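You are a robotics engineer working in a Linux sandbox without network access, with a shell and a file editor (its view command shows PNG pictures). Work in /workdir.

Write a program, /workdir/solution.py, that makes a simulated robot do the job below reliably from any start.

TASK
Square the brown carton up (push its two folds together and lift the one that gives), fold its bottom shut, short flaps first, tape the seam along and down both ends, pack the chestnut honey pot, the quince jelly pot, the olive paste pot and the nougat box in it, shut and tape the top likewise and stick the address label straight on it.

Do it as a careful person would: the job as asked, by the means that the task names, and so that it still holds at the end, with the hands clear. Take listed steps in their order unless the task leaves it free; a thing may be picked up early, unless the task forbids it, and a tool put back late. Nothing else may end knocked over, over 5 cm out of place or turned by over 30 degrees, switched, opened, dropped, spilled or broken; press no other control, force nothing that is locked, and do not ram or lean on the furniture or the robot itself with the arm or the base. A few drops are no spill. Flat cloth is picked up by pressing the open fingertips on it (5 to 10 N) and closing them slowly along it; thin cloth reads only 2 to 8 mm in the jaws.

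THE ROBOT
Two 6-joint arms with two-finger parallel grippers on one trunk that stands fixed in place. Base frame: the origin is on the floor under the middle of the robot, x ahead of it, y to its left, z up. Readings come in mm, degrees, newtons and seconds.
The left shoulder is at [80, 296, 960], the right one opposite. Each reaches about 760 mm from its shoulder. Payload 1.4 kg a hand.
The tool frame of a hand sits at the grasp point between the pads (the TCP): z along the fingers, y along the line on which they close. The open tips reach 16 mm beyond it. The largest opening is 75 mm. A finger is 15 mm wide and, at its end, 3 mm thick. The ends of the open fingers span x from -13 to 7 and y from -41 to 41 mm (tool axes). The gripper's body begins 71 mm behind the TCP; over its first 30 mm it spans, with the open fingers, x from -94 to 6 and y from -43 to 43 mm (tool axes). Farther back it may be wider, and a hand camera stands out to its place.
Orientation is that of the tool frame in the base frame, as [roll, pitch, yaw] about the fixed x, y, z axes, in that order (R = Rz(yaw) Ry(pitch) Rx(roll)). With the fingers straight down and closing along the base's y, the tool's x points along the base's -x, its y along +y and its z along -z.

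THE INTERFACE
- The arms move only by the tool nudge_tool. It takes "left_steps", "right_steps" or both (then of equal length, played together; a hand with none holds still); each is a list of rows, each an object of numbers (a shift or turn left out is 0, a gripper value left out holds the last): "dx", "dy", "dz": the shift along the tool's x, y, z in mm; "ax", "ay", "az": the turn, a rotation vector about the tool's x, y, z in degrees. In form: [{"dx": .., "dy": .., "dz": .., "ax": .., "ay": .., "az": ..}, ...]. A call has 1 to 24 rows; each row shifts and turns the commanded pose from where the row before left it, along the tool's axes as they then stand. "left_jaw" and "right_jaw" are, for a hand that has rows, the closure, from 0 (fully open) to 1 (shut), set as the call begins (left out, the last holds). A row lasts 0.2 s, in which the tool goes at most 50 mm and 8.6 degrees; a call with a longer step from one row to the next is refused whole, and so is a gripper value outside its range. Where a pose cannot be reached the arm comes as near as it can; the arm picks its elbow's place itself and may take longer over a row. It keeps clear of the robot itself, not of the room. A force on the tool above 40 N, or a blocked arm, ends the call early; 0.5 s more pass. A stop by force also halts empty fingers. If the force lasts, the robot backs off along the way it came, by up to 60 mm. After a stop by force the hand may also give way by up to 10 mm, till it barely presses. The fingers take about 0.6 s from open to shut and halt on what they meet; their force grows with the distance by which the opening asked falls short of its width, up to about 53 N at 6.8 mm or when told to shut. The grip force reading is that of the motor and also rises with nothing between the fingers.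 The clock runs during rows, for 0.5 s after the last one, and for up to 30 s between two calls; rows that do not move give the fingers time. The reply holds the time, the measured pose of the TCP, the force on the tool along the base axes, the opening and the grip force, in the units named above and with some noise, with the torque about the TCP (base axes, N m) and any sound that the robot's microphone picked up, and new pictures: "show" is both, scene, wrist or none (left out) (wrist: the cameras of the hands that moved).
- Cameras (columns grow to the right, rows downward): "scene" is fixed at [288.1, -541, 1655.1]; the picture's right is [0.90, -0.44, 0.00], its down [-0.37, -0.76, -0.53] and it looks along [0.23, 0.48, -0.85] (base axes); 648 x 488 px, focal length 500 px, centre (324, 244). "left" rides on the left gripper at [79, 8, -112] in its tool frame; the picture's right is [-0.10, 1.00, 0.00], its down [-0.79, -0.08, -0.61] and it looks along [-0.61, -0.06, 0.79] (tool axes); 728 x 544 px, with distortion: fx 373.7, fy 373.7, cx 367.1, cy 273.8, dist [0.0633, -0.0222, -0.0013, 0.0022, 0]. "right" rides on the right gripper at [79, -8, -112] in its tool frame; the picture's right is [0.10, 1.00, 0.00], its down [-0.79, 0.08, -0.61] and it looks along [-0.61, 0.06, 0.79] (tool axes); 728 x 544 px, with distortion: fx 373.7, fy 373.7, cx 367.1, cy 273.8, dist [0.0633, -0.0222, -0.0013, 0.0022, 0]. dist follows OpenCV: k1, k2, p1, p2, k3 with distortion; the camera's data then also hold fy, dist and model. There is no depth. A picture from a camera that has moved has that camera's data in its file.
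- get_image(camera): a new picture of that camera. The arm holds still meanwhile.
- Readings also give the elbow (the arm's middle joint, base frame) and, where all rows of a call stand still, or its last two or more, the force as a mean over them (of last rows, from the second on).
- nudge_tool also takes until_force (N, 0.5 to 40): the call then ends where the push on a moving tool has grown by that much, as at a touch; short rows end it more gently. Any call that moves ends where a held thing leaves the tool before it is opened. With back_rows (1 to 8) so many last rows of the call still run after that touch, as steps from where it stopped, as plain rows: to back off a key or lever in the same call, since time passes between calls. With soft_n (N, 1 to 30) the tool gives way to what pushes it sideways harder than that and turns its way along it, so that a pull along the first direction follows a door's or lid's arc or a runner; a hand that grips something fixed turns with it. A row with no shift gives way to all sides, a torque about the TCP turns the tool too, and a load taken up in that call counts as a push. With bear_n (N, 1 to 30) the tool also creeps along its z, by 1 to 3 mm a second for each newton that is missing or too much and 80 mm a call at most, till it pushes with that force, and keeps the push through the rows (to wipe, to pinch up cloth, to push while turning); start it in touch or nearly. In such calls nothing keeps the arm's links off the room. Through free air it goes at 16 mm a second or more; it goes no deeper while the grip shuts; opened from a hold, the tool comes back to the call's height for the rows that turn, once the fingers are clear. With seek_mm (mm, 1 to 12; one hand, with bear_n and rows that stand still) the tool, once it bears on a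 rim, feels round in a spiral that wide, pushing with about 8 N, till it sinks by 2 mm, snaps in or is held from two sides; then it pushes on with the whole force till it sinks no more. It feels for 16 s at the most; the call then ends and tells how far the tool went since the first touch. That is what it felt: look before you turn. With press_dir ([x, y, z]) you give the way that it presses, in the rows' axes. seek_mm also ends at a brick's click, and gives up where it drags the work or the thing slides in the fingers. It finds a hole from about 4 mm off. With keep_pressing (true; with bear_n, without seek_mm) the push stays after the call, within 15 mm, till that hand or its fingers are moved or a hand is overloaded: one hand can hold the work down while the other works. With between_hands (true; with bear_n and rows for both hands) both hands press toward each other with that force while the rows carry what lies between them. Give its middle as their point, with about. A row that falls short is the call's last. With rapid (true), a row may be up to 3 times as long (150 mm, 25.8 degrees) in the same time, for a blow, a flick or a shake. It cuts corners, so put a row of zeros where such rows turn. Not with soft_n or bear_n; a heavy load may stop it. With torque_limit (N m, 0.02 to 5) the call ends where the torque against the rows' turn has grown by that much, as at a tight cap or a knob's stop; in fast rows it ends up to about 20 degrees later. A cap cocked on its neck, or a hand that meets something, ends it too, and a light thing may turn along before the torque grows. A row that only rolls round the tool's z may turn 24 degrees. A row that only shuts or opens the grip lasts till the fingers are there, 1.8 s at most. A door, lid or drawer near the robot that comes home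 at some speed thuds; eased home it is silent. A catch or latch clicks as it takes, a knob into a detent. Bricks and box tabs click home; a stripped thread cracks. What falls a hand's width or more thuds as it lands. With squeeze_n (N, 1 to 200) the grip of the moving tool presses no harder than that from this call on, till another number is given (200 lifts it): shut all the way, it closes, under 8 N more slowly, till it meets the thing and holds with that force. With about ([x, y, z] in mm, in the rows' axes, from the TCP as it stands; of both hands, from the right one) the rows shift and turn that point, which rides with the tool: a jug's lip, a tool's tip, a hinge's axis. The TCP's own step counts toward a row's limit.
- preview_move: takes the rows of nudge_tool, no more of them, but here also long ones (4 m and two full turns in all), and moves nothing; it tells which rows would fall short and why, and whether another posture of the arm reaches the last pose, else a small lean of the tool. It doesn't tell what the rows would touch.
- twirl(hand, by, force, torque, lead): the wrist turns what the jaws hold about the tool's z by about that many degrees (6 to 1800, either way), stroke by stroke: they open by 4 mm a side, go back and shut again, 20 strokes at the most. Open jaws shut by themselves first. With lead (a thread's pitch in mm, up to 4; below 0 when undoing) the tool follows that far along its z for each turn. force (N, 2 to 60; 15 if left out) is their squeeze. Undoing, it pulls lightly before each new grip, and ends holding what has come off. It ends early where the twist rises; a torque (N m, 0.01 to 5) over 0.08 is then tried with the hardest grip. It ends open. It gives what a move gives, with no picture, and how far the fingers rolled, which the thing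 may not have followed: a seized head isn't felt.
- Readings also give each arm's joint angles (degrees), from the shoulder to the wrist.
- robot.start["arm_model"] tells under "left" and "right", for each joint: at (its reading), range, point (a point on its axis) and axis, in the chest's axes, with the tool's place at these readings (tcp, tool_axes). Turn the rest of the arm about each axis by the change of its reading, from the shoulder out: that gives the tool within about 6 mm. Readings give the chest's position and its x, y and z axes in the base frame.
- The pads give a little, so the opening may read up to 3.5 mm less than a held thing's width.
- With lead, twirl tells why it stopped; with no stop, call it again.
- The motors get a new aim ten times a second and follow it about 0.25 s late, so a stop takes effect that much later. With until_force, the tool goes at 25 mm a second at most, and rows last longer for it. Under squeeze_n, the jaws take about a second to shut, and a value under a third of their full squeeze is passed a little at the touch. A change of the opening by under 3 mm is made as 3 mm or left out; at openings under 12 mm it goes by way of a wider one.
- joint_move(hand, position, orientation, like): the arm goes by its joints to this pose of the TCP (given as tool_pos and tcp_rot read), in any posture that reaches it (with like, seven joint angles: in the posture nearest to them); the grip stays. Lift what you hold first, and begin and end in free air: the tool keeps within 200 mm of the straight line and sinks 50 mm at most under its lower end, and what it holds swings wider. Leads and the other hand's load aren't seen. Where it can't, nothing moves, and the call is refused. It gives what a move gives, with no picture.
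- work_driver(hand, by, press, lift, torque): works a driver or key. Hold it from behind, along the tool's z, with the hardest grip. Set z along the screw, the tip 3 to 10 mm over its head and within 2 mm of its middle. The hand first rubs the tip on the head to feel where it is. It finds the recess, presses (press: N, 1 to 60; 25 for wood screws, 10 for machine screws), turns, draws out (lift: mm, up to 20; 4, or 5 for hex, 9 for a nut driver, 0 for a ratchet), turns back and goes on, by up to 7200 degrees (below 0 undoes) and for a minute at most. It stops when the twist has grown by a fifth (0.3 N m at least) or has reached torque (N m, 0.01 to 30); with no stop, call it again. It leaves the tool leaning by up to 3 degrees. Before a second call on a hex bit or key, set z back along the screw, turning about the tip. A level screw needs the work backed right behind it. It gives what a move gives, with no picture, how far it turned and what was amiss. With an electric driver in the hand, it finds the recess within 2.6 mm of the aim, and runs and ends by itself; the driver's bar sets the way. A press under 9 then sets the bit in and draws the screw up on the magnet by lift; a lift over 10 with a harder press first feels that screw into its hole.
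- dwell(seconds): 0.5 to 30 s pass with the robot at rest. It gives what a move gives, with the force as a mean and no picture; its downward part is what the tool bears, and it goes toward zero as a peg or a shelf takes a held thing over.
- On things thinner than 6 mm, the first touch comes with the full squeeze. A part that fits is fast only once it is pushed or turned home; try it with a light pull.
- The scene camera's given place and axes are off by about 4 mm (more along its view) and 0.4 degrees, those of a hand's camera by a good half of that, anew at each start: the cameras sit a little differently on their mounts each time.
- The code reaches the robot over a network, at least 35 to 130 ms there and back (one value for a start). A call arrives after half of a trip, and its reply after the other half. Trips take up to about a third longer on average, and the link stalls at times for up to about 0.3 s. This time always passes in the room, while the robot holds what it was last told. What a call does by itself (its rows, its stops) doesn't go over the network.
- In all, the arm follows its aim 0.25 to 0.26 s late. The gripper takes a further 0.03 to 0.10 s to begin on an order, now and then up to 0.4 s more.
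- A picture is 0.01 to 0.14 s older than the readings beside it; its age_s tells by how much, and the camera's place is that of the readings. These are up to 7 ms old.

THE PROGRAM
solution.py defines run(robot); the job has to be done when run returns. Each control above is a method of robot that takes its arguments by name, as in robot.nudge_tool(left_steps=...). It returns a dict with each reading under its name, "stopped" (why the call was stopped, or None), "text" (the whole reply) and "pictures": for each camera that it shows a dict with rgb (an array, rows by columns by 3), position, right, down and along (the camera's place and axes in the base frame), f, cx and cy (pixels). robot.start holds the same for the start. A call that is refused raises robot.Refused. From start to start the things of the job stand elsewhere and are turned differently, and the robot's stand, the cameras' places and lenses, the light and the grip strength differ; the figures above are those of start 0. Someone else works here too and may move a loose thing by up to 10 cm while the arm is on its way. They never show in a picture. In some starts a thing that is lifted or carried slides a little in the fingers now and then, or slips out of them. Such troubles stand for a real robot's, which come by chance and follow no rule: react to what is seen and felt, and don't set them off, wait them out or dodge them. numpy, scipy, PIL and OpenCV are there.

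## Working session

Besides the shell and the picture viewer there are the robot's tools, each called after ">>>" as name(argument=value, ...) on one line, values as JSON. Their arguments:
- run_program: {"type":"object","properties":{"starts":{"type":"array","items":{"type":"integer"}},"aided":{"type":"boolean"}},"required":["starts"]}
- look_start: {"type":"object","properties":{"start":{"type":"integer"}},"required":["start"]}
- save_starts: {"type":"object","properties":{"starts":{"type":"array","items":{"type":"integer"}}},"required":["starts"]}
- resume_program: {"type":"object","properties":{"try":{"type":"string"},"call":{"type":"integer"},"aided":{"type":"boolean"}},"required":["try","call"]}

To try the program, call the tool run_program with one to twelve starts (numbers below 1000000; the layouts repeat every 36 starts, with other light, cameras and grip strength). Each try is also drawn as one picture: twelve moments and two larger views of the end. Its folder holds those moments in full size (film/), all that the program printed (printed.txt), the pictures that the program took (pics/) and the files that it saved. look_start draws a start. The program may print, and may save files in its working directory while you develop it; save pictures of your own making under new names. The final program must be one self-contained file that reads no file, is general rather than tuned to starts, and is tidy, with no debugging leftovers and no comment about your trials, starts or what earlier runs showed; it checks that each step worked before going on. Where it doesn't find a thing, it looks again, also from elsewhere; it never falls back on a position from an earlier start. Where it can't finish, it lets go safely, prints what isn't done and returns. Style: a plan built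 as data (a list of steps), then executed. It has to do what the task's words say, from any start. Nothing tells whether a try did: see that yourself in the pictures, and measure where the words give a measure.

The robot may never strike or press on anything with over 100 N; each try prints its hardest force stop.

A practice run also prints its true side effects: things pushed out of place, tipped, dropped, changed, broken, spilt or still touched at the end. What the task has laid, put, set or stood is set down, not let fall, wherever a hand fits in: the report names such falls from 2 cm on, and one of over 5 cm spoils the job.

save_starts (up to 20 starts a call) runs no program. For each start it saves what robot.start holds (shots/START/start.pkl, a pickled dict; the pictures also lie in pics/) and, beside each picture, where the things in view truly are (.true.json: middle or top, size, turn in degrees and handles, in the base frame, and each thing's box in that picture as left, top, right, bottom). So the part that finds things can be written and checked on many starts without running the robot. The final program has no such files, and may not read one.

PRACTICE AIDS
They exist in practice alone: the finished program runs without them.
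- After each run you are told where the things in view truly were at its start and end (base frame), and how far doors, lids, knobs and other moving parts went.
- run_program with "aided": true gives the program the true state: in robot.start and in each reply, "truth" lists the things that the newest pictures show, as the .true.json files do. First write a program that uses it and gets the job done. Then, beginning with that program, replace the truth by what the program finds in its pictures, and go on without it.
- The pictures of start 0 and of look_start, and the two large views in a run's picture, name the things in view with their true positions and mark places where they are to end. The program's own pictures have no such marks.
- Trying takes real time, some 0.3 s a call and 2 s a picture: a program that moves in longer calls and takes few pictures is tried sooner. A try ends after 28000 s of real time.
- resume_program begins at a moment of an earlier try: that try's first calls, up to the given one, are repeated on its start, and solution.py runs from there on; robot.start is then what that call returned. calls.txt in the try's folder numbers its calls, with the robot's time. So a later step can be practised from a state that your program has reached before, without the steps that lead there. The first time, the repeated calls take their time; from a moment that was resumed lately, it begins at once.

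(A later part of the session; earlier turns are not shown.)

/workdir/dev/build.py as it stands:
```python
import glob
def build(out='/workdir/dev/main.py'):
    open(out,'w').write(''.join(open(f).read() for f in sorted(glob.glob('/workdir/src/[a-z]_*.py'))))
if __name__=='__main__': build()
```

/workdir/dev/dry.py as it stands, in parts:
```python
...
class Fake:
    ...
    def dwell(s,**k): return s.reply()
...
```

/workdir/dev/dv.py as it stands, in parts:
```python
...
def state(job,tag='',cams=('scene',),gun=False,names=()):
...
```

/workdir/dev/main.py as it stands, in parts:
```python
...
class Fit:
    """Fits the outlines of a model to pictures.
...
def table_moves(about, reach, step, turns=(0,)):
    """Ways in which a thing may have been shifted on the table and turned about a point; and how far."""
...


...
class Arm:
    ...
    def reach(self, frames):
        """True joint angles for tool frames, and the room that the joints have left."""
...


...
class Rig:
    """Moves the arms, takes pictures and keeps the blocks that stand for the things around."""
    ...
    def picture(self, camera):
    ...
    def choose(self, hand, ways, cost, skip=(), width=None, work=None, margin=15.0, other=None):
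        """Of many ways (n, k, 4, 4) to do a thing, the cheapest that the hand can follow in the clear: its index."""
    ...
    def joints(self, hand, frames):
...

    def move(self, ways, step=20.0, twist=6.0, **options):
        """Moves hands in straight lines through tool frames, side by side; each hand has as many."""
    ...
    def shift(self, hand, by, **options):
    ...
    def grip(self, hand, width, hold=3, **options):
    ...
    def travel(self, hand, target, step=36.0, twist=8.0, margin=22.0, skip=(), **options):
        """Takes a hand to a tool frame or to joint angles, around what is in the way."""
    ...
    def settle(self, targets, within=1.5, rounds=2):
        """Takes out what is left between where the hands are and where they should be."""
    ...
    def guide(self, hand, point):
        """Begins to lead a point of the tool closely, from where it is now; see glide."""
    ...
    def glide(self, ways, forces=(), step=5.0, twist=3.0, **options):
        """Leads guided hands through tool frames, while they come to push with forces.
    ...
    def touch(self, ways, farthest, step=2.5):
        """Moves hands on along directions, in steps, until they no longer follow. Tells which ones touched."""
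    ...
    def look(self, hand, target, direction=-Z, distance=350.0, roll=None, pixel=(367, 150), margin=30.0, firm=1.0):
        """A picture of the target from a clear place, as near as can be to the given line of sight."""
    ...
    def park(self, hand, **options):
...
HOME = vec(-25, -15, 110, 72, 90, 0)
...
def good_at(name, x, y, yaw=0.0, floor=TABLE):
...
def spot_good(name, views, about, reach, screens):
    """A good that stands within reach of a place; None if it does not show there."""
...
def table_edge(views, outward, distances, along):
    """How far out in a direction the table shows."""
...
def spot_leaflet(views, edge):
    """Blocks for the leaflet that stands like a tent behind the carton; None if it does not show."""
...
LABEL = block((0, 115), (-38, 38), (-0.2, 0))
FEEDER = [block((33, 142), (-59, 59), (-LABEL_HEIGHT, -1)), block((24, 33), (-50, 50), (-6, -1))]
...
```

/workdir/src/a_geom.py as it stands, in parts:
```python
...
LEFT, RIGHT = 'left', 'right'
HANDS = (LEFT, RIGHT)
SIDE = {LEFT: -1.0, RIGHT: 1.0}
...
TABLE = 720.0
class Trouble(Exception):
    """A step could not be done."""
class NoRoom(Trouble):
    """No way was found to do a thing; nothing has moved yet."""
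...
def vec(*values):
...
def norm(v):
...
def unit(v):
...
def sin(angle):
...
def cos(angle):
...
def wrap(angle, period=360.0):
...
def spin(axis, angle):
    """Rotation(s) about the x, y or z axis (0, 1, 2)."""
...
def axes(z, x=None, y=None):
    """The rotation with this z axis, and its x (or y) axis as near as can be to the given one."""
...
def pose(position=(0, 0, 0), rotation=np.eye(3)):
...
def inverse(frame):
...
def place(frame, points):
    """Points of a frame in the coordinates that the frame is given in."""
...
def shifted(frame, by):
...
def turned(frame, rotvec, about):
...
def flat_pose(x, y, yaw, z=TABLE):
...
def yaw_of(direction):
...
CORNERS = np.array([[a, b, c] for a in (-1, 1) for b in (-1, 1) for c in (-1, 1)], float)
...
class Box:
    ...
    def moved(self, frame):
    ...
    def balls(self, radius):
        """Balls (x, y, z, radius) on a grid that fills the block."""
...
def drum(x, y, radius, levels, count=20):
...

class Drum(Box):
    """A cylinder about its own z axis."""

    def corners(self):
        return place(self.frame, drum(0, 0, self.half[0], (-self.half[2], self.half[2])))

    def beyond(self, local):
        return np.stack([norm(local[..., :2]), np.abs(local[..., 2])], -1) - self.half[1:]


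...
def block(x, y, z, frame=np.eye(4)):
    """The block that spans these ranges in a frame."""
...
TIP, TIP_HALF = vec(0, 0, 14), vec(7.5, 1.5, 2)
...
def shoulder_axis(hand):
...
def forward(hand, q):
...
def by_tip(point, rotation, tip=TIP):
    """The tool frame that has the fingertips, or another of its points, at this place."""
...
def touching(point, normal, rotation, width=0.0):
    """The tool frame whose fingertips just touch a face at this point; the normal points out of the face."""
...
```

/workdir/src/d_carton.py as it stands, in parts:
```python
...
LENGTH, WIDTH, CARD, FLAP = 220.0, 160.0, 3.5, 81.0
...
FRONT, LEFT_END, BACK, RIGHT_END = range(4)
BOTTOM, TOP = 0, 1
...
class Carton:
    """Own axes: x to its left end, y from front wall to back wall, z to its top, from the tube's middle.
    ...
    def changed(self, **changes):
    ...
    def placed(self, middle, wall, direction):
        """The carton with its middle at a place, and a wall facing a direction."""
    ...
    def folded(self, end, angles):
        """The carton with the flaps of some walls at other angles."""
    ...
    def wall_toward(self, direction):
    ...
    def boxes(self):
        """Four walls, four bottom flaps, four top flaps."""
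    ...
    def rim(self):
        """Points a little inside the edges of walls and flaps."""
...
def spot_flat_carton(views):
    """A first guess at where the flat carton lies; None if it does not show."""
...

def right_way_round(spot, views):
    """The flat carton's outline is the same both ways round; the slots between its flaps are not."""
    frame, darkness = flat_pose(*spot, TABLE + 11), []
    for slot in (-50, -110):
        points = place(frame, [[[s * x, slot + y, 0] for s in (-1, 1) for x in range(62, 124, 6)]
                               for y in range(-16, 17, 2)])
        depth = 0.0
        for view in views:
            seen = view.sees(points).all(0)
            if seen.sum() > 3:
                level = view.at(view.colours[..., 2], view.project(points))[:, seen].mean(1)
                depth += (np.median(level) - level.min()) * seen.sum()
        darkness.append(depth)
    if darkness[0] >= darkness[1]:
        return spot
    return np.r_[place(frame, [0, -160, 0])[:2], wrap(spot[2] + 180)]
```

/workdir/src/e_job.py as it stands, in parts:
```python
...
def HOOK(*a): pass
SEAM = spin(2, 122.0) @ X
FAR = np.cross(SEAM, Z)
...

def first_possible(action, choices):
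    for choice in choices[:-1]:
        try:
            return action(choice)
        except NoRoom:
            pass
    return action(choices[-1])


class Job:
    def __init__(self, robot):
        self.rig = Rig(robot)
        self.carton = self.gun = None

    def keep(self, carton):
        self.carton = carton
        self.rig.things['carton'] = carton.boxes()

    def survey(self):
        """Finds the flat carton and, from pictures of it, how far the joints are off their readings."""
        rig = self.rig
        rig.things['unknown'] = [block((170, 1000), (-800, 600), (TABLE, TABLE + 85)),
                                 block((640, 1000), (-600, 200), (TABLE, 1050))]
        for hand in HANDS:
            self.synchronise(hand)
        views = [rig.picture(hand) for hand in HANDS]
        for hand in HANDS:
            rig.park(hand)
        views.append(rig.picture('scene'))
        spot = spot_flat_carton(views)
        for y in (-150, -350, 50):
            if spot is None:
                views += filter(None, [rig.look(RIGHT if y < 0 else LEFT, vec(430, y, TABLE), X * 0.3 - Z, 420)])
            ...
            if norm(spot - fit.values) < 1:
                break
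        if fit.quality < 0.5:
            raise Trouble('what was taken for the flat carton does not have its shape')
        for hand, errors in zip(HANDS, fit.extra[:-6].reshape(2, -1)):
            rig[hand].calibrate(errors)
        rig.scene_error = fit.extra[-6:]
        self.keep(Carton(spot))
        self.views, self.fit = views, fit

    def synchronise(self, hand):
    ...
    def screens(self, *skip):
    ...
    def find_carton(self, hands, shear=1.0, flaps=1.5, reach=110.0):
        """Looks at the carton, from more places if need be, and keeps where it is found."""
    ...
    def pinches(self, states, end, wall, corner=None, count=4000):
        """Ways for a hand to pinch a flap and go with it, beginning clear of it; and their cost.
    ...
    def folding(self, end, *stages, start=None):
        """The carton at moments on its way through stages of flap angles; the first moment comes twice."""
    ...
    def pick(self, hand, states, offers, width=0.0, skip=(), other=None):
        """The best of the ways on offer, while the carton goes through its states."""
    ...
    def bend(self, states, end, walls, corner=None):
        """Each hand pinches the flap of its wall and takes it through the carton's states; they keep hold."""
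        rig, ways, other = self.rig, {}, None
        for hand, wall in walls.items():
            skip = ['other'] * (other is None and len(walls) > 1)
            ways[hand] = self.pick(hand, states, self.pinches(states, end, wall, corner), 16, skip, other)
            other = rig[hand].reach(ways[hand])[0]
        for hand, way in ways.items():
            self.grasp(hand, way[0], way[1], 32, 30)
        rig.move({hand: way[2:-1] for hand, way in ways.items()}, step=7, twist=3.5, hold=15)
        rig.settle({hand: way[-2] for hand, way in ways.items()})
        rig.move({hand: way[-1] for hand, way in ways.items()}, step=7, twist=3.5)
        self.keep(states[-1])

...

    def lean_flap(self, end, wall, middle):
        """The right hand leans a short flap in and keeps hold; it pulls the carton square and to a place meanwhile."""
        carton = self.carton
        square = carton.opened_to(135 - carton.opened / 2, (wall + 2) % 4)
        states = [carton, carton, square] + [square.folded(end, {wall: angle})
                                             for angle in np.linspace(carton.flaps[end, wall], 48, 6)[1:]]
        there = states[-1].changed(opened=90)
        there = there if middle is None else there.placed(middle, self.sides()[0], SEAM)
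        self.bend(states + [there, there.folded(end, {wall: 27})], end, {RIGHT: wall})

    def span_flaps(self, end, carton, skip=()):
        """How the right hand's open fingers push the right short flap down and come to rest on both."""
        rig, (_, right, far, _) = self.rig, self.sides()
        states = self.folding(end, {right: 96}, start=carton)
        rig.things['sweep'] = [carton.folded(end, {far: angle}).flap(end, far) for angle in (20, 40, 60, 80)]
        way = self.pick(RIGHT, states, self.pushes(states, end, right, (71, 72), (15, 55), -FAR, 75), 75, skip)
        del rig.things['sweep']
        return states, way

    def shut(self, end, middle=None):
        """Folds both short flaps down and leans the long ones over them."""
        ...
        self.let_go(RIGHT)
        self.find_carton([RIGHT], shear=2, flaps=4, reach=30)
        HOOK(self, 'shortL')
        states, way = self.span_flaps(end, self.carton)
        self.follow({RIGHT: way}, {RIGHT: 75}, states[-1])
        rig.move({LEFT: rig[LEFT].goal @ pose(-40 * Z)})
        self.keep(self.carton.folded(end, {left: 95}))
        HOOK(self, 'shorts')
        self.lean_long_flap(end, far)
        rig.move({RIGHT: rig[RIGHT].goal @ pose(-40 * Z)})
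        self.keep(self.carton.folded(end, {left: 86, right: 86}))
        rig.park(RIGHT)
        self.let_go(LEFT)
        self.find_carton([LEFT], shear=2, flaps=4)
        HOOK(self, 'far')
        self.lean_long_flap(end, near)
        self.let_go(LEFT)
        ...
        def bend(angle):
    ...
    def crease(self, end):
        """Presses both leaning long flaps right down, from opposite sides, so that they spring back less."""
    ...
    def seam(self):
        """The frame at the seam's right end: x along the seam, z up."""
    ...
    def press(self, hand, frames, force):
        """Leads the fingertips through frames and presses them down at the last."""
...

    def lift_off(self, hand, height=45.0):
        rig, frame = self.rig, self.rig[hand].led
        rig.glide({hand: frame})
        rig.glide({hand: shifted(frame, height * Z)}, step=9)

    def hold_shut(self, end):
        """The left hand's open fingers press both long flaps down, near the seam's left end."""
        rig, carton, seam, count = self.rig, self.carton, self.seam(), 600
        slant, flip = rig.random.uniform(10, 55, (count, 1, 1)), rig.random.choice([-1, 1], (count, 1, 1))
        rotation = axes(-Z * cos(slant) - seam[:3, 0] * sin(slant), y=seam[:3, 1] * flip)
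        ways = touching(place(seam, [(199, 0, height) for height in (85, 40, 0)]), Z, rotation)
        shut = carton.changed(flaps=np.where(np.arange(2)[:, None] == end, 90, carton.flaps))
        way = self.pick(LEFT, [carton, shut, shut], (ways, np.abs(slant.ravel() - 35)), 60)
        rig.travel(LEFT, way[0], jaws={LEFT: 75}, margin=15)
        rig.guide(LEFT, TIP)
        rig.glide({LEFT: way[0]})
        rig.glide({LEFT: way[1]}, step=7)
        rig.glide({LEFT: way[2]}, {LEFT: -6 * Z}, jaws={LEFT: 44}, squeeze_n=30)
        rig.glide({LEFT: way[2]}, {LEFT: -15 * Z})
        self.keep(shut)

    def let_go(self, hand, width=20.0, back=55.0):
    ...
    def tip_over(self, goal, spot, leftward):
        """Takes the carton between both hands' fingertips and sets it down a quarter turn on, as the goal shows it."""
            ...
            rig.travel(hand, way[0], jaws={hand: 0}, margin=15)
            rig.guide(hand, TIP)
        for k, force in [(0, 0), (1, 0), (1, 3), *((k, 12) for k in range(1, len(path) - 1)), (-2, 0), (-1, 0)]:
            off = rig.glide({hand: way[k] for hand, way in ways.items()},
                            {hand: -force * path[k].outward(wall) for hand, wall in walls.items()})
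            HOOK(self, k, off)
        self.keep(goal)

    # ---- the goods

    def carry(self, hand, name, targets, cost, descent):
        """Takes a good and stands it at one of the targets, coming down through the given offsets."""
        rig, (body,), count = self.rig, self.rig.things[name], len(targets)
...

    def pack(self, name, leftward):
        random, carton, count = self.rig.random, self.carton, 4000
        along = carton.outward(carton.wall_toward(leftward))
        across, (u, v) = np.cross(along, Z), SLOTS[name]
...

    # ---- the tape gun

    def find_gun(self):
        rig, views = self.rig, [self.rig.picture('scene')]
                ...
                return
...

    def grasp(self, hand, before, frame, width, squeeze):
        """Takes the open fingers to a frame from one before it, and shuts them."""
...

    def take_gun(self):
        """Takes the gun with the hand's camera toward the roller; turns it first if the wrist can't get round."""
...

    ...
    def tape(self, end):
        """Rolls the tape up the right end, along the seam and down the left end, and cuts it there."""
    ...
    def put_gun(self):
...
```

>>> resume_program(try="075_start9", call=90, aided=true)

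```text
start 9: the program ran to its end; ended at 191 s after 33 calls; force stops 0; side effects: none; picture: runs/076_start9/film.png
truly, at the start (base frame, mm): brown carton middle [485.0, -195.0, 722.0], turned -83.0 degrees; chestnut honey pot middle [324.0, 11.0, 753.0], turned 106.0 degrees; brown carton inside top [441.0, -201.0, 803.0], turned -83.0 degrees; quince jelly pot middle [305.0, 96.0, 753.0], turned 115.0 degrees; olive paste pot middle [445.0, 73.0, 753.0], turned 173.0 degrees; nougat box middle [329.0, 194.0, 755.0], turned 40.0 degrees; address label middle [621.0, -12.0, 795.0], turned -72.0 degrees; brown carton left bottom flap middle [395.0, -177.0, 728.0], turned to 0.0 degrees (shut 90.0, open 0.0); brown carton front bottom flap middle [395.0, -207.0, 722.0], turned to 0.0 degrees (shut 90.0, open 0.0); brown carton left wall middle [481.0, -166.0, 728.0], turned to 2.0 degrees (shut 90.0, open 0.0); brown carton back bottom flap middle [416.0, -366.0, 731.0], turned to 0.0 degrees (shut 90.0, open 0.0); brown carton left top flap middle [568.0, -154.0, 728.0], turned to 0.0 degrees (shut 90.0, open 0.0); brown carton right bottom flap middle [423.0, -395.0, 725.0], turned to -0.0 degrees (shut 90.0, open 0.0); brown carton back wall middle [506.0, -354.0, 731.0], turned to 178.0 degrees (shut 90.0, open 0.0); label feeder middle [646.0, -4.0, 757.0], turned -72.0 degrees; brown carton front top flap middle [576.0, -184.0, 722.0], turned to 0.0 degrees (shut 90.0, open 0.0)
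truly, at the end (base frame, mm): brown carton middle [441.0, -139.0, 722.0], turned -85.0 degrees; chestnut honey pot middle [324.0, 11.0, 753.0], turned 106.0 degrees; brown carton inside top [396.0, -143.0, 803.0], turned -85.0 degrees; olive paste pot middle [445.0, 73.0, 753.0], turned 173.0 degrees; address label middle [420.0, -108.0, 732.0], turned -149.0 degrees; brown carton left bottom flap middle [351.0, -117.0, 729.0], turned to -0.5 degrees (shut 90.0, open 0.0); brown carton front bottom flap middle [350.0, -147.0, 722.0], turned to 0.8 degrees (shut 90.0, open 0.0); brown carton left wall middle [438.0, -109.0, 728.0], turned to 2.0 degrees (shut 90.0, open 0.0); brown carton left top flap middle [525.0, -101.0, 728.0], turned to 0.0 degrees (shut 90.0, open 0.0); brown carton front top flap middle [532.0, -131.0, 722.0], turned to 0.0 degrees (shut 90.0, open 0.0); brown carton back bottom flap middle [364.0, -306.0, 732.0], turned to -0.5 degrees (shut 90.0, open 0.0); brown carton back wall middle [455.0, -298.0, 731.0], turned to 178.0 degrees (shut 90.0, open 0.0); brown carton right bottom flap middle [371.0, -336.0, 725.0], turned to 0.8 degrees (shut 90.0, open 0.0); brown carton right wall middle [458.0, -328.0, 725.0], turned to 2.0 degrees (shut 90.0, open 0.0); brown carton back top flap middle [546.0, -290.0, 731.0], turned to 0.0 degrees (shut 90.0, open 0.0); brown carton right top flap middle [545.0, -320.0, 725.0], turned to -0.0 degrees (shut 90.0, open 0.0)
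truly, parts that move: brown carton left bottom flap turns from 90 (shut) to 0 (open) degrees: 0 at the start, -0.5 to 0 on the way, -0.5 at the end; brown carton front bottom flap turns from 90 (shut) to 0 (open) degrees: 0 at the start, 0 to 0.9 on the way, 0.8 at the end; brown carton left wall turns from 90 (shut) to 0 (open) degrees: 2 at the start, 2 to 2 on the way, 2 at the end; brown carton back bottom flap turns from 90 (shut) to 0 (open) degrees: 0 at the start, -0.5 to 0 on the way, -0.5 at the end; brown carton left top flap turns from 90 (shut) to 0 (open) degrees: 0 at the start, 0 to 0 on the way, 0 at the end; brown carton right bottom flap turns from 90 (shut) to 0 (open) degrees: -0 at the start, -0 to 0.8 on the way, 0.8 at the end; brown carton back wall turns from 90 (shut) to 0 (open) degrees: 178 at the start, 178 to 178 on the way, 178 at the end; brown carton front top flap turns from 90 (shut) to 0 (open) degrees: 0 at the start, 0 to 0 on the way, 0 at the end
[31.2 18.1  0. ] [ 0.  0. -1.]
press 96 [[463.0, -168.0, 741.0], -146.0, 2, [729.0, 754.0]] [ 3.8 -3.6 -3.9] [ 441.3 -134.9  743.7]
wipe 98 [[463.0, -168.0, 741.0], -146.0, 2, [729.0, 754.0]] [ 0.9 -2.8 -1.1] [ 441.1 -134.7  743.6]
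open 100 [[462.0, -166.0, 739.0], -146.0, 2, [729.0, 750.0]] [ 2.  -1.8 -2.5] [ 440.7 -134.9  743.4]
back 102 [[461.0, -165.0, 736.0], -146.0, 2, [729.0, 743.0]] [ 1.6 -1.9 -2.9] [ 436.6 -125.5  741.9]
back 104 [[460.0, -164.0, 732.0], -146.0, 2, [729.0, 735.0]] [ 2.1 -2.5 -2.3] [ 435.  -119.9  743.8]
back 106 [[460.0, -164.0, 732.0], -146.0, 2, [729.0, 735.0]] [ 1.6 -2.3 -2.9] [ 430.5 -112.8  745.5]
back 108 [[460.0, -164.0, 732.0], -146.0, 2, [729.0, 735.0]] [ 1.8 -2.5 -3.6] [ 424.6 -103.5  745.1]
back 110 [[460.0, -164.0, 732.0], -146.0, 2, [729.0, 735.0]] [ 1.7 -1.7 -4.1] [417.6 -91.8 744.3]
free 115 [[460.0, -163.0, 732.0], -146.0, 2, [729.0, 735.0]] [-2.5  3.7  1.6] [ 371.6 -132.8  815.6]
wipe 117 [[435.0, -134.0, 732.0], -148.0, 2, [729.0, 735.0]] [-2.1  3.5  0.4] [ 371.7 -132.8  815.6]
wipe 119 [[420.0, -111.0, 732.0], -149.0, 2, [729.0, 735.0]] [-1.5  4.1  0.8] [ 371.7 -132.8  815.6]
off 122 [[420.0, -108.0, 732.0], -149.0, 2, [729.0, 735.0]] [-2.4  4.5  1.1] [ 371.7 -132.9  815.6]
```

View /workdir/runs/076_start9/a.png

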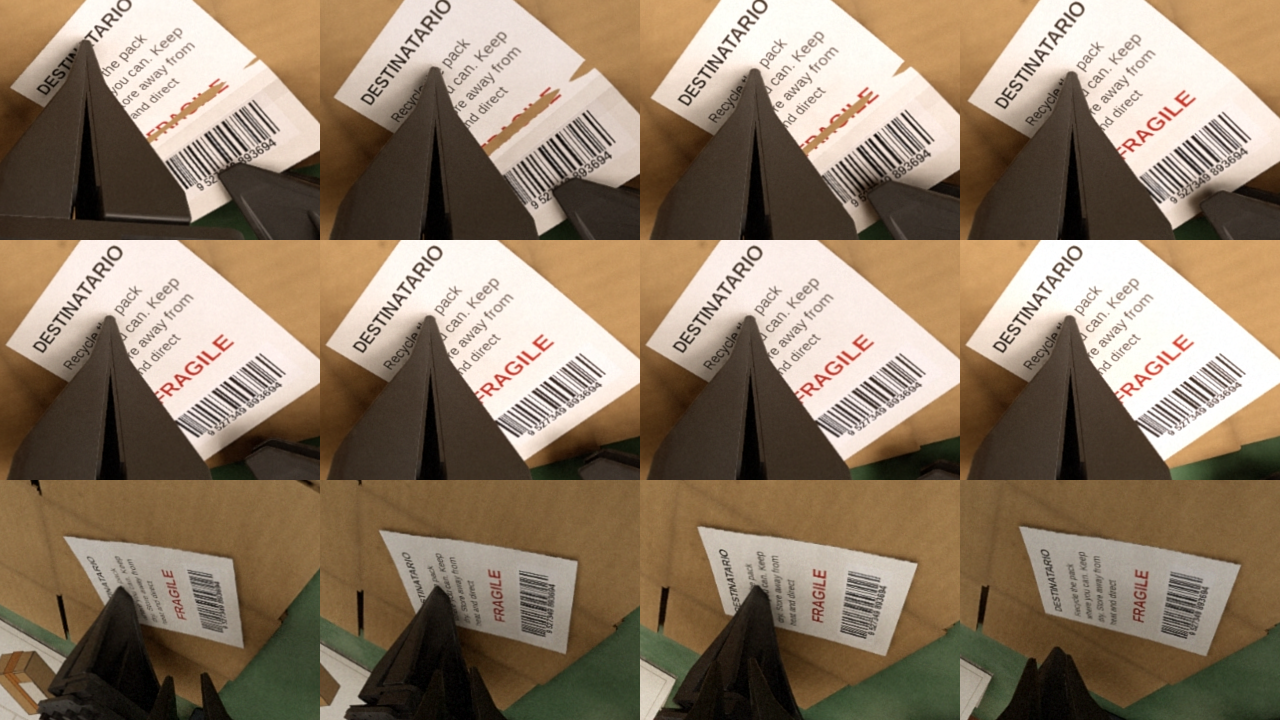

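```bash
cd /workdir && grep -h "shut\|pin \| in r\|^90\|^75\|^55" runs/039_start5/printed.txt runs/030_start5/printed.txt | cut -c1-220; for r in 031 037; do echo "--- $r"; cat runs/${r}_start5/solution.py | tail -n +4 | cut -c1-260; head -12 runs/${r}_start5/printed.txt | cut -c1-200; done; cat runs/067_start5/solution.py | tail -n +4| cut -c1-260
```

```text
shut r p[341.2  36.4 808.6] lag[-1.7  2.   0.3] [0.1 0.2 0.3] F[-0.4 -0.4 -0.4] w2.9 q[  64   31  139  -34  107 -104]
pin l p[ 309.7 -130.3  734.2] lag[-0.7 -1.1 -9.8] [-1.   1.3 -0.2] F[-4.3  1.9 10.5] w0.0 q[ 71  64  72  29 123 -13]
55 r p[ 360.  -288.7  857.7] lag[-2.5 12.   4.7] [ 3.3  1.1 -1.3] F[ 1.8 -4.6  1. ] w0.0 q[ -3  26 104  59  77 -10]
55 #89 | bB-0 fB2 lB0 C[452, -69, 724] y-84 t2 lw52 bT0 lT0
75 r p[ 353.  -238.   882.5] lag[0.7 7.7 1.4] [ 2.1  0.  -1.1] F[-0.6 -4.2  1.4] w0.0 q[  4  23 102  62  74  -2]
75 #91 | bB-0 fB3 lB0 rB4 C[452, -69, 724] y-84 t3 lw74 bT0 rT-0
90 r p[ 350.2 -198.2  884.9] lag[0.2 6.1 2.9] [ 1.8  0.1 -0.8] F[-0.7 -3.1 -2.1] w0.0 q[ 11  23 102  60  73   5]
90 #93 | bB-0 fB1 lB0 rB4 C[453, -69, 723] y-84 t1 lw88 bT0 rT-0
--- 031
    job=restore(robot,'030_start5','raised'); rig=job.rig
    P,t,l=spot_of(job)
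    G=shifted(rig[RIGHT].goal,-l*160-Z*151)
    for phi in (75,60,45,90,100,110,120,100,80,60):
        rig.move({RIGHT:shifted(G,l*(160*(1-cos(phi)))+Z*(160*sin(phi)-9))},step=8); state(job,str(phi)); print('      ',rig[RIGHT].force,rig[RIGHT].lag)
    rig.robot.dwell(seconds=20); state(job,'later')
    save(job,'raised')
75 #95 | bB-0 fB-0 lB0 rB4 C[453, -69, 722] y-84 t0 lw75 bT0 rT-0
       [-0.2 -0.5 -0.2] [-2.5  2.  -0.3]
60 #97 | bB-0 fB0 lB0 rB3 C[453, -69, 722] y-84 t0 lw61 bT0 lT0
       [-3.8 -0.5  0.4] [-1.1 -0.6  0.2]
45 #99 | bB-0 fB0 lB0 rB2 C[453, -69, 722] y-84 t0 lw47 bT0 lT0
       [-0.9 -0.2  1.9] [-0.4 -0.8 -2. ]
90 #101 | bB-0 fB-1 lB0 rB4 C[453, -69, 722] y-84 t0 lw88 bT0 rT-0
       [ 1. -2. -2.] [-2.5  6.   3.4]
100 #103 | bB-0 fB-0 lB0 rB6 C[453, -69, 722] y-84 t0 lw98 bT0 rT-0
       [-0.8 -3.4 -1.3] [-0.4  7.5  0.9]
110 #105 | bB-0 fB-0 lB0 rB8 C[452, -71, 722] y-85 t0 lw107 bT-2 rT-0
       [-2.1 -4.6  0.4] [ 1.7  8.2 -0.6]
--- 037
    job=restore(robot,'036_start5','propped'); rig=job.rig; truth_things(job)
    P,t,l=spot_of(job); rig.shift(LEFT,Z*25-t*50)
    job.keep(job.carton.changed(opened=82,spot=job.carton.spot+vec(18,12,-2)))
    rig.park(LEFT)
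    vs=[rig.look(RIGHT,P(110,-60,800),unit(t+l*.5-Z*1.2),380)]+state(job,'rest'); job.measure(vs,shear=6,flaps=3); cs(job); save(job,'lying')
    c=job.carton; goal=c.changed(spot=(400,-90,0),tipped=90,opened=90)
    states,W=job.plan_turn(goal)
    for h in HANDS: rig.travel(h,W[h][0],jaws={h:56},margin=15)
    rig.settle({h:W[h][0] for h in HANDS})
    inward=lambda h,k:unit(W[h][1,:3,3]-W[h][0,:3,3]) if k<3 else unit(W[h][-2,:3,3]-W[h][-1,:3,3])
    def at(k,pre): 
        m=states[k].frame[:3,0]; return {h:shifted(W[h][k],m*SIDE[h]*pre) for h in HANDS}
    for k,pre in ((1,0),(1,6),(1,12),(2,12),(4,12),(6,12),(8,12),(9,12),(10,0)):
        rig.move(at(k,pre) if k<3 or k>8 else {h:[at(j,pre)[h] for j in (k-1,k)] for h in HANDS},step=8,twist=4)
        for h in HANDS: rep(job,h)
        state(job,f'{k} {pre}')
    job.keep(states[-1])
    for h in HANDS: rig.park(h)
    vs=[rig.look(RIGHT,job.carton.frame[:3,3],unit(X*.3+Y*.5-Z),420)]+state(job,'up'); job.measure(vs,shear=6,flaps=3); cs(job); save(job,'standing'); sheet(job,vs,'a.png')
['carton', 'chestnut honey pot', 'quince jelly pot', 'olive paste pot', 'nougat box', 'label feeder', 'gun']
rest #134 | bB-1 fB-0 lB0 rB5 C[472, -56, 722] y-87 t0 lw81 bT-5 fT0 rT-0
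 fit [465.3 -58.    2.5] o83 B[-1  0  0  4] T[ 0  0 -2  0] q0.82/95
== lying call 134 t203.3
left [14.2  2.3 55.7] [ 44.4 -81.8 -36.6] [-36.6 -83.6 -40.8]
right [13.7 21.4 17.9] [ 59.8  76.1 -25.3] [-25.3  73.4 -63. ]
 l p[465.4  68.8 823.3] lag[ -9.    1.8 -16.9] [1.1 4.3 0.4] F[-2.   3.2  9. ] w55.4 q[ 20  38 138 -62  52 -72]
 r p[ 465.1 -186.2  807.7] lag[-2.6  2.8 -0.9] [0.2 0.4 0.6] F[ 0.9 -3.8  1.2] w56.4 q[ -7  53 135 -70  35  84]
1 0 #140 | bB-1 fB0 lB0 rB5 C[470, -56, 722] y-85 t0 lw89 bT-5 rT-0
 l p[469.2  68.  823.7] lag[-12.4  -3.4 -17.3] [ 0.2  4.9 -1.1] F[-3.9  7.8 11.3] w55.1 q[ 21  38 138 -62  55 -71]
 r p[ 470.5 -184.5  805.5] lag[-8.3  7.   1.3] [1.  0.2 2.5] F[ 0.9 -8.2  1.2] w56.4 q[ -6  53 135 -71  38  85]
1 6 #142 | bB-1 fB0 lB0 rB5 C[471, -56, 722] y-85 t0 lw89 bT-5 rT-0
    if k in (2,4,6,8,9): print(k,*[off[h][:3].round() for h in HANDS],end=' '); tube(job)
def run(robot):
    main.HOOK=hook
    job=restore(robot,'064_start5','gunless'); rig=job.rig; SEAM=spin(2,122.)@X; FAR=np.cross(SEAM,Z)
    c=job.carton; L=c.wall_toward(SEAM)
    job.tip_over(c.changed(tipped=0).placed((420,-120),L,SEAM),(60,22),SEAM)
    job.find_carton([RIGHT],shear=.3,flaps=3); cs(job); save(job,'side')
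    job.tip_over(job.carton.changed(tipped=-90).placed((420,-120),L,SEAM),(-20,30),SEAM)
    job.find_carton([RIGHT],shear=.3,flaps=3); cs(job); save(job,'upright')
```

```bash
cd /workdir && cp -r src /workdir/dev/src_ctx8 && python - <<'E'
import re
s=open('src/e_job.py').read()
def meth(name):
    m=re.search(r'    def %s\(.*?(?=\n    def |\n    # ----|\Z)'%name,s,re.S); return m.group(0).rstrip('\n')+'\n'
M={n:meth(n) for n in re.findall(r'^    def (\w+)',s,re.M)}
head=s[:s.index('class Job:')]
def put(f,title,*parts):
    open('src/'+f,'w').write(title+''.join('\n'+(M[p] if p in M else p.strip('\n')+'\n') for p in parts))

M['survey']=M['survey'].replace("        self.views, self.fit = views, fit\n","        self.views, self.fit = views[2:], fit\n")
put('e_job.py',head.replace('''def first_possible''','''BENCH, PACKING = vec(420, -120), vec(380, -55)
FIXED = ('feeder', 'label', 'leaflet', 'gun')


def first_possible''')+'''class Job:
    def __init__(self, robot):
        self.rig = Rig(robot)
        self.carton = self.gun = self.label = None

    # ---- finding things
''','keep','survey','synchronise','''
    def search(self, name, spot):
        """Looks over the table from more and more places till spot(views) finds a thing."""
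        for x, y in [(x, y) for x in (150, 350) for y in (250, 0, -250, -500)] + [(None, None)]:
            found = spot(self.views)
            if found is not None:
                return found
            if x is not None:
                self.views += filter(None, [self.rig.look(LEFT if y >= 0 else RIGHT, vec(self.front + x, y, TABLE),
                                                          vec(x / 500, 0, -1), 400)])
        raise Trouble(f'the {name} is not to be seen')

    def find_the_rest(self):
        """Finds the table's edges and what else stands on it."""
        rig, views = self.rig, self.views
        self.front = -table_edge(views, -X, np.arange(-450, -90, 4.0), np.arange(-700, 300, 15.0))
        middle = vec(self.front + 170, self.carton.spot[1] + 290, TABLE + 30)
        looks = {LEFT: [(vec(-30, 40, 0), -Z), (vec(40, -60, 0), vec(1, -.3, -1)), (vec(70, 40, 0), vec(.6, -.6, -1))],
                 RIGHT: [(vec(20, -60, 0), vec(.4, 1, -1)), (vec(280, -390, 50), vec(1, 0, -.6))]}
        self.views = views[:1]
        for hand in HANDS:
            self.views += filter(None, [rig.look(hand, middle + by, sight, 380) for by, sight in looks[hand]])
            if hand == LEFT:
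                rig.park(hand)
        self.side = table_edge(views + self.views, Y, np.arange(250, 650, 4.0), self.front + np.arange(20, 600, 15.0))
        rig.things['leaflet'] = self.search('leaflet', lambda seen: spot_leaflet(seen + views[1::3], self.front))
        self.keep_label(self.search('label', spot_label))
        for name in GOODS:
            rig.things[name] = [self.search(name, lambda seen: self.spot(name, seen, middle, 330))]
        del rig.things['unknown'][1]
        self.find_gun()
        del rig.things['unknown']
        self.bench, self.packing = self.stand_near(BENCH), self.stand_near(PACKING)
        print('table', self.front, self.side, 'bench', self.bench, self.packing)
''','screens','''
    def room_around(self, outlines, wanted):
        """A cost for outlines (..., n, 3) that leave less than the wanted room to things that are to stay."""
        return sum(np.maximum(room - apart(outlines, box.corners()), 0)
                   for name, room in zip(FIXED, wanted) for box in self.rig.things[name][:3])

    def stand_near(self, wish):
        """The nearest place where the carton has room to be worked on."""
        moves, far = table_moves(np.r_[wish, 0], 120, 5)
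        outline = place(pose(np.r_[wish, 0], axes(Z, SEAM)), CORNERS * (LENGTH / 2 + CARD, WIDTH / 2 + CARD, 0))
        outlines = outline + moves[:, None, :3, 3]
        overhang = np.maximum(self.front - 25 - outlines[..., 0].min(1), 0)
        return wish + moves[np.argmin(far + 3 * (self.room_around(outlines, (25, 25, 80, 25)) + overhang)), :2, 3]
''','measure','find_carton','''
    # ---- hands at work
''','pick','follow','grasp','let_go','press','lift_off','''
    def leaning(self, count, spread=0.8):
        """Rotations of a hand that points more or less down, and how far each leans."""
        random = self.rig.random
        pointing = unit(random.normal(0, 1, (count, 3)) * (1, 1, 0) * random.uniform(0, spread, (count, 1)) - Z)
        return axes(pointing, random.normal(0, 1, (count, 3))), np.degrees(np.arccos(-pointing[:, 2]))
''')

put('f_square.py','\n    # ---- squaring up\n','''
    def low_ways(self, carton, heading, tilts, swings, points, count=1500):
        """Ways for the lower edge of shut fingertips, which point along a heading and down; and their cost."""
        random, frame = self.rig.random, flat_pose(*carton.spot)
        tilt, swing, flip = random.uniform(*tilts, count), random.uniform(*swings, count), random.choice([-1, 1], count)
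        rotation = axes(spin(2, swing) @ heading * sin(tilt)[:, None] - np.outer(cos(tilt), Z), y=np.outer(flip, heading))
        edge = vec(-1, 0, 15) - np.outer(3 * flip, Y)
        return (np.stack([by_tip(point, rotation, edge) for point in place(frame, points)], 1),
                np.abs(tilt - 41) + 20 * np.abs(swing) / np.abs(swings).max())

    def pin_way(self, carton, skip=()):
        """How the left fingertips get between the layers and onto the lower one."""
        rig = self.rig
        ways, cost = self.low_ways(carton, carton.ahead, (25, 50), (-25, 25), [(-143, -36, 40), (-143, -36, 6.5), (-120, -36, 6.5)])
        sweep = block((-118, 130), (-270, 180), (50, 170), flat_pose(*carton.spot))
        return ways[rig.choose(LEFT, ways, cost, ['carton', 'other', *skip], 0, [sweep])]

    def push_way(self, carton, pin, skip=()):
        """How the right fingertips get behind the right fold and take it up."""
        points = [(-100, -285, 40), (-100, -285, 3), (-100, -267, 3), (-100, -190, 140), (-100, -70, 150)]
        ways, cost = self.low_ways(carton, carton.left, (15, 50), (-50, 35), points)
        return ways[self.rig.choose(RIGHT, ways, cost, ['carton', *skip], 0, [], other=self.rig[LEFT].reach(pin[-1])[0])]

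    def slides(self):
        """The flat carton at moments on ways to where it has room to be squared up, the best way first."""
        carton, random, count = self.carton, self.rig.random, 3000
        middle, frame = carton.frame[:3, 3] * (1, 1, 0), flat_pose(*carton.spot)
        wish = vec(max(430, self.front + 150), -165, 0)
        shifts = wish - middle + random.normal(0, 50, (count, 3)) * (1, 1, 0)
        turns = wrap(random.normal(0, 12, count) - carton.spot[2])
        shifts[0], turns[0] = 0, 0
        shares, lead = np.linspace(0, 1, 7), random.choice([0.3, 1, 3], (count, 1))
        moves = pose(middle + shifts[:, None] * np.minimum(shares * np.maximum(lead, 1), 1)[..., None],
                     spin(2, turns[:, None] * np.minimum(shares / np.minimum(lead, 1), 1))) @ pose(-middle)

        def corners(x, y, some):
            return block(x, y, (0, 0), frame).corners()[::2] @ np.swapaxes(some[..., :3, :3], -1, -2) + some[..., None, :3, 3]
        tight = self.room_around(corners((-131, 131), (-274, 114), moves), (12, 0, 12, 12))
        ends = corners((-131, 131), (-300, 150), moves[:, -1])
        cost = (0.3 * norm(middle + shifts - wish) + 1.2 * np.abs(wrap(carton.spot[2] + turns)) + 25 * (turns != 0)
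                + 10 * (tight - tight[:, :1]).max(1) + 2 * self.room_around(ends, (15, 15, 25, 30))
                + 2 * np.maximum(self.front - 5 - ends[..., 0].min(1), 0))
        return [[carton.moved(move) for move in moves[k]] for k in np.argsort(cost)[:200]]

    def plan_squaring(self):
        def tried(path):
            self.push_way(path[-1], self.pin_way(path[-1], GOODS), GOODS)
            return path
        return first_possible(tried, self.slides())

    def slide(self, path):
        """Both hands' fingertips draw the flat carton over the table."""
        rig, ways, other, count = self.rig, {}, None, 2000
        for hand, span in ((LEFT, (-45, 90)), (RIGHT, (-255, -160))):
            rotation, lean = self.leaning(count)
            spots = rig.random.uniform((-40, span[0], 11), (40, span[1], 11), (count, 3))
            way = np.stack([touching(place(flat_pose(*state.spot), spots), Z, rotation) for state in path[:1] + path], 1)
            way[:, 0] = shifted(way[:, 0], 45 * Z)
            ways[hand] = self.pick(hand, path[:1] + path, (way, lean), 0, ['other'] * (other is None), other)
            other = rig[hand].reach(ways[hand])[0]
        for hand, way in ways.items():
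            rig.travel(hand, way[0], jaws={hand: 0}, margin=15)
            rig.guide(hand, TIP)
        for k, force in [(1, 0), *((k, 7) for k in range(1, len(path) + 1)), (-1, 0)]:
            rig.glide({hand: way[k] for hand, way in ways.items()}, dict.fromkeys(HANDS, -force * Z), step=8)
        rig.glide({hand: shifted(way[-1], 50 * Z) for hand, way in ways.items()}, step=12)
        self.keep(path[-1])

    def find_flat_carton(self, hand):
        """Looks at the flat carton anew. Tells how far it lay from where it was thought to be."""
        rig, was = self.rig, self.carton
        views = [rig.picture('scene')]
        for sight in (-Z, vec(.5, 0, -1), vec(0, .5 * SIDE[hand], -1)):
            views += filter(None, [rig.look(hand, place(was.frame, (-60 * SIDE[hand], 0, -40)), sight, 320)])
            for guess in (was.spot, spot_flat_carton(views)):
                if guess is not None:
                    if cos(guess[2] - was.spot[2]) < 0:
                        guess = half_turned(guess)
                    self.fit = Fit(flat_shape, guess, (15, 15, 5), views, 24, {'card': self.screens('carton', 'leaflet')})
                    if self.fit.quality > 0.6 and self.fit.matched > 40:
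                        self.keep(Carton(self.fit.values))
                        return norm(self.carton.rim() - was.rim()).max()
        raise Trouble('the flat carton is not to be seen')

    def lay_out(self):
        """Takes the goods out of the way and draws the flat carton to where both hands can work on it."""
        for _ in range(4):
            path = self.plan_squaring()
            stays = norm(path[-1].spot - path[0].spot) < 1
            print('slide', path[0].spot, path[-1].spot)
            self.make_room([state.rim() for state in path]
                           + [block((-200, 131), (-300, 140), (0, 0), flat_pose(*path[-1].spot)).corners()])
            if self.find_flat_carton(LEFT) < 15:
                if stays:
                    return
                error = flat_pose(*self.carton.spot) @ inverse(flat_pose(*path[0].spot))
                self.rig.park(RIGHT)
                self.slide([state.moved(error) for state in path])
                if self.find_flat_carton(LEFT) < 20:
                    return

    def square_up(self):
        """The left hand holds the lower layer fast while the right one pushes the folds together and lifts its own."""
        rig = self.rig
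        self.lay_out()
        rig.park(RIGHT)
        pin = self.pin_way(self.carton)
        rig.travel(LEFT, pin[0], jaws={LEFT: 0}, margin=15)
        rig.move({LEFT: pin[1]})
        rig.settle({LEFT: pin[1]}, 1)
        rig.shift(LEFT, 23 * self.carton.ahead, step=6)
        rig.shift(LEFT, -14 * Z, step=3)
        self.keep(self.carton.moved(pose(8 * self.carton.ahead)))
        self.find_flat_carton(RIGHT)
        HOOK(self, 'pinned')
        push, left = self.push_way(self.carton, pin), self.carton.left
        rig.travel(RIGHT, push[0], jaws={RIGHT: 0}, margin=15)
        rig.move({RIGHT: push[1]})
        rig.settle({RIGHT: push[1]}, 1)
        rig.shift(RIGHT, 8 * left)
        touched = rig.touch({RIGHT: left}, 30)
        at_fold = rig[RIGHT].goal

        def arc(angle, press):
            return shifted(at_fold, left * (WIDTH * (1 - cos(angle)) + press) + Z * (WIDTH * sin(angle) - min(angle, 90) / 10))
        rig.move({RIGHT: [arc(angle, 12 * max(cos(angle), 0)) for angle in (0, 5, 10, 20, 35, 55, 75, 90, 108)]}, step=6)
        HOOK(self, 'raised', touched)
        rig.robot.dwell(seconds=4)
        rig.move({RIGHT: [arc(90, -5), arc(70, -15), arc(55, -35), shifted(arc(55, -60), 70 * Z)]}, step=10)
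        rig.move({LEFT: [pin[2], pin[1], shifted(pin[0], -30 * self.carton.ahead)]}, step=8)
        self.keep(self.carton.changed(opened=62))
        rig.park(LEFT)
        self.find_carton([RIGHT], shear=14, flaps=3)

    def stand_on_head(self):
        """The right hand lifts the tube by a bottom flap and stands it on its top flaps."""
        rig, carton, offers = self.rig, self.carton, []
        for wall, direction in [(wall, way) for wall in (LEFT_END, RIGHT_END) for way in (SEAM, -SEAM)]:
            goal = carton.changed(tipped=90, opened=76).placed(self.bench, LEFT_END, direction)
            goal = goal.moved(turned(np.eye(4), wrap(yaw_of(FAR) - goal.spot[2], 180) * Z, goal.frame[:3, 3]))
            states = [carton, carton, carton.changed(lift=60), goal.changed(lift=40), goal]
            ways, cost = self.pinches(states, BOTTOM, wall)
            try:
                offers.append((self.pick(RIGHT, states, (ways, cost), 16), goal, rig.chosen[2] + 15 * (wall == RIGHT_END)))
            except NoRoom:
                pass
        if not offers:
            raise NoRoom('the right hand can\\'t take the tube')
        way, goal, _ = min(offers, key=lambda offer: offer[2])
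        self.pinch(RIGHT, way)
        rig.move({RIGHT: way[2]}, step=10)
        rig[RIGHT].load = carton.balls(way[1])
        del rig.things['carton']
        rig.travel(RIGHT, way[3], step=22, twist=6, margin=15)
        rig.move({RIGHT: way[4]}, step=6)
        rig[RIGHT].load = np.zeros((0, 4))
        self.keep(goal)
        self.let_go(RIGHT, 30)
        self.find_carton([RIGHT], shear=8, flaps=3)
''')

M['bend']=M['bend'].replace("self.grasp(hand, way[0], way[1], 32, 30)","self.pinch(hand, way)")
put('g_flaps.py','\n    # ---- the flaps\n','sides','folding','pinches','''
    def pinch(self, hand, way):
        if not 1.2 < self.grasp(hand, way[0], way[1], 32, 30) < 6:
            raise Trouble('the flap is not in the fingers')
''','pushes','bend','lean_flap','span_flaps','shut','lean_long_flap','crease','''
    def shut_bottom(self):
        self.shut(BOTTOM, self.bench)
        self.crease(BOTTOM)

    def shut_top(self):
        self.shut(TOP, self.bench)
        self.crease(TOP)

    # ---- turning over
''','clasps','tip_over','''
    def turn_upright(self):
        self.make_room([])
        left = self.sides()[0]
        for tipped, middle, spot in ((0, self.bench, (60, 22)), (-90, self.packing, (-10, 32))):
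            self.tip_over(self.carton.changed(tipped=tipped).placed(middle, left, SEAM), spot, SEAM)
            self.find_carton([RIGHT], shear=0.3, flaps=3)

    def open_out(self):
        """Bends the short top flaps outward, out of the packing hand's way."""
        left, right = self.sides()[:2]
        states = self.folding(TOP, {left: -52, right: -52}) + [self.carton.folded(TOP, {left: -28, right: -28})]
        self.bend(states, TOP, {LEFT: left, RIGHT: right})
        for hand in HANDS:
            self.let_go(hand)
        self.find_carton([RIGHT], shear=0.3, flaps=4)
        self.rig.park(RIGHT)
''')

M['pack']=M['pack'].replace("def pack(self, name, leftward)","def pack(self, name)").replace("carton.wall_toward(leftward)","self.sides()[0]")
put('h_goods.py','\n    # ---- the goods\n','''
    def spot(self, name, views, about, reach):
        return spot_good(name, views, about, reach, self.screens(name, 'leaflet', 'unknown'))

    def make_room(self, outlines):
        """Sets aside the goods that stand in these outlines or where the carton is to be worked on."""
        rig, count = self.rig, 4000
        outlines = outlines + [block((-130, 135), (-100, 140), (0, 0), pose(np.r_[middle, 0], axes(Z, SEAM))).corners()
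                               for middle in (self.bench, self.packing)]

        def room(points):
            return np.min([apart(points, outline) for outline in outlines], 0)

        def set_aside(name):
            spots = rig.random.uniform((max(self.front + 50, 250), 50, 0), (600, self.side - 45, 0), (count, 1, 3))
            others = np.min([apart(spots, corners) for corners in self.screens(name, 'carton', 'gun')], 0)
            cost = (np.maximum(110 - room(spots), 0) ** 2 / 40 + np.maximum(75 - others, 0) ** 2 / 15
                    + 0.1 * np.abs(norm((spots[:, 0] - shoulder_axis(LEFT))[:, :2]) - 370))
            targets = pose(spots[:, 0], spin(2, rig.random.uniform(0, 360, count))) @ good_at(name, 0, 0).frame
            self.carry(LEFT, name, targets, cost, [95 * Z, 30 * Z, 5 * Z, -1 * Z])
            print('aside', name, rig.things[name][0].frame[:2, 3])
        for _ in range(8):
            names = [name for name in GOODS if room(rig.things[name][0].corners()) < 18]
            if not names:
                return
            first_possible(set_aside, names)
''','carry','pack')

put('i_tape.py','\n    # ---- the tape\n','find_gun','take_gun','seam','hold_shut','tape','put_gun','''
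    def seal(self, end):
        self.take_gun()
        HOOK(self, 'gun')
        self.tape(end)
        self.put_gun()
        self.find_carton([RIGHT], shear=0.3, flaps=2)
''')

put('j_label.py','\n    # ---- the label\n','''
    def keep_label(self, frame):
        self.label = frame
        self.rig.things.update(feeder=[box.moved(frame) for box in FEEDER], label=[LABEL.moved(frame)])

    def stick_label(self):
        """The left hand draws the label off its feeder and lays it on a top flap; the right one presses it on."""
        rig, random, count = self.rig, self.rig.random, 4000
        rig.park(RIGHT)
        self.views = [view for sight in (vec(.5, 0, -1), vec(1, -.3, -.6))
                      if (view := rig.look(LEFT, place(self.label, 40 * X), self.label[:3, :3] @ sight, 250))]
        self.keep_label(self.search('label', spot_label))
        dip, swing, flip = random.uniform(0, 15, count), random.uniform(-45, 45, count), random.choice([-1, 1], count)
        grips = by_tip(15 * X, spin(2, swing) @ spin(1, dip) @ axes(np.tile(X, (count, 1)), y=np.outer(flip, Z)))
        sides = random.choice([-1, 1], count)
        goals = self.seam() @ pose(171 * X + np.outer(33 * sides, Y), spin(2, 180))
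        laying = [pose((x, 0, height), spin(1, 36)) @ pose(-15 * X)
                  for x, height in ((50, 105), (50, 75), (36, 60), (27, 45), (22, 30), (20, 17))]
        drawing = [pose((x, 0, height)) for x, height in ((-40, 0), (0, 0), (-25, 8), (-45, 70))]
        ways = np.stack([self.label @ move @ grips for move in drawing] + [goals @ move @ grips for move in laying], 1)
        del rig.things['label']
        k = rig.choose(LEFT, ways, dip + 0.3 * np.abs(swing), ['feeder', 'carton'], 14, self.carton.boxes() + rig.things['feeder'])
        way, goal = ways[k], goals[k]
        print('label', rig.chosen, dip[k], swing[k], sides[k])
        self.grasp(LEFT, way[0], way[1], 24, 30)
        rig.move({LEFT: way[2:4]}, step=5)
        rig[LEFT].load = block((40, 115), (-38, 38), (-40, 0), inverse(grips[k])).balls(20)
        rig.travel(LEFT, way[4], step=25, twist=6)
        rig[LEFT].load = np.zeros((0, 4))
        rig.guide(LEFT, TIP)
        for frame in way[4:]:
            rig.glide({LEFT: frame})
        rotation, lean = self.leaning(count)
        dabs = np.stack([touching(place(goal, (x, 0, 0)), Z, rotation) for x in (62, 96, 19)], 1)
        later = rig.joints(LEFT, np.array([way[-1], shifted(way[-1], -50 * goal[:3, 0]), rig[LEFT].forward(HOME)]))
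        dabs = dabs[rig.choose(RIGHT, dabs, lean, ['carton'], 0, self.carton.boxes(), other=later)]
        rig.travel(RIGHT, shifted(dabs[0], 40 * Z), jaws={RIGHT: 0}, margin=15)
        self.press(RIGHT, [shifted(dabs[0], 20 * Z), dabs[0]], 9)
        rig.grip(LEFT, 10, hold=5)
        rig.glide({LEFT: shifted(way[-1], -50 * goal[:3, 0])}, step=4)
        rig.park(LEFT)
        for dab in dabs[1:]:
            self.lift_off(RIGHT, 20)
            self.press(RIGHT, [shifted(dab, 20 * Z), dab], 9)
        self.lift_off(RIGHT)

    def clear_hands(self):
        for hand in HANDS:
            self.rig.park(hand)
''')
open('src/k_run.py','w').write('''

PLAN = [
    ('find the flat carton', Job.survey),
    ('find the other things', Job.find_the_rest),
    ('square the carton up', Job.square_up),
    ('stand it on its head', Job.stand_on_head),
    ('fold its bottom shut', Job.shut_bottom),
    ('tape its bottom', Job.seal, BOTTOM),
    ('turn it upright', Job.turn_upright),
    ('open its top out', Job.open_out),
    *[(f'pack the {name}', Job.pack, name) for name in GOODS],
    ('fold its top shut', Job.shut_top),
    ('tape its top', Job.seal, TOP),
    ('stick the label on', Job.stick_label),
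    ('take the hands clear', Job.clear_hands),
]
''')
p='src/a_geom.py'; s=open(p).read()
s=s.replace('''class Drum(Box):''','''def apart(a, b, ways=drum(0, 0, 1, [0], 120).T):
    """How far two sets of points (..., n, 3) lie apart as seen from above; below 0 where they overlap."""
    return ((a @ ways).min(-2) - (b @ ways).max(-2)).max(-1)


class Drum(Box):''')
open(p,'w').write(s)
p='src/d_carton.py'; s=open(p).read()
s=s.replace('''    if darkness[0] >= darkness[1]:
        return spot
    return np.r_[place(frame, [0, -160, 0])[:2], wrap(spot[2] + 180)]
''','''    return spot if darkness[0] >= darkness[1] else half_turned(spot)
''').replace('''def right_way_round''','''def half_turned(spot):
    return np.r_[place(flat_pose(*spot), [0, -WIDTH, 0])[:2], wrap(spot[2] + 180)]


def right_way_round''')
open(p,'w').write(s)
E
python dev/build.py; python -c "
import sys; sys.path.insert(0,'dev')
from dv import *
c=Carton((0,0,-148),90,90); print(c.wall_toward(FAR),c.wall_toward(SEAM))
c=Carton((0,0,32),90,90); print(c.wall_toward(FAR),c.wall_toward(SEAM))
for t in (0,180,270,-90): c=Carton((0,0,32),90,t); print(t,c.frame[:3].round(2).tolist())
"
```

```text
0 3
2 1
0 [[-0.53, 0.0, 0.85, 0.0], [0.85, 0.0, 0.53, -0.0], [0.0, 1.0, 0.0, 803.5]]
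180 [[-0.53, 0.0, -0.85, 0.0], [0.85, 0.0, -0.53, -0.0], [0.0, -1.0, -0.0, 803.5]]
270 [[-0.53, -0.85, -0.0, 0.0], [0.85, -0.53, -0.0, -0.0], [0.0, -0.0, 1.0, 772.25]]
-90 [[-0.53, -0.85, 0.0, 0.0], [0.85, -0.53, 0.0, -0.0], [0.0, 0.0, 1.0, 772.25]]
```

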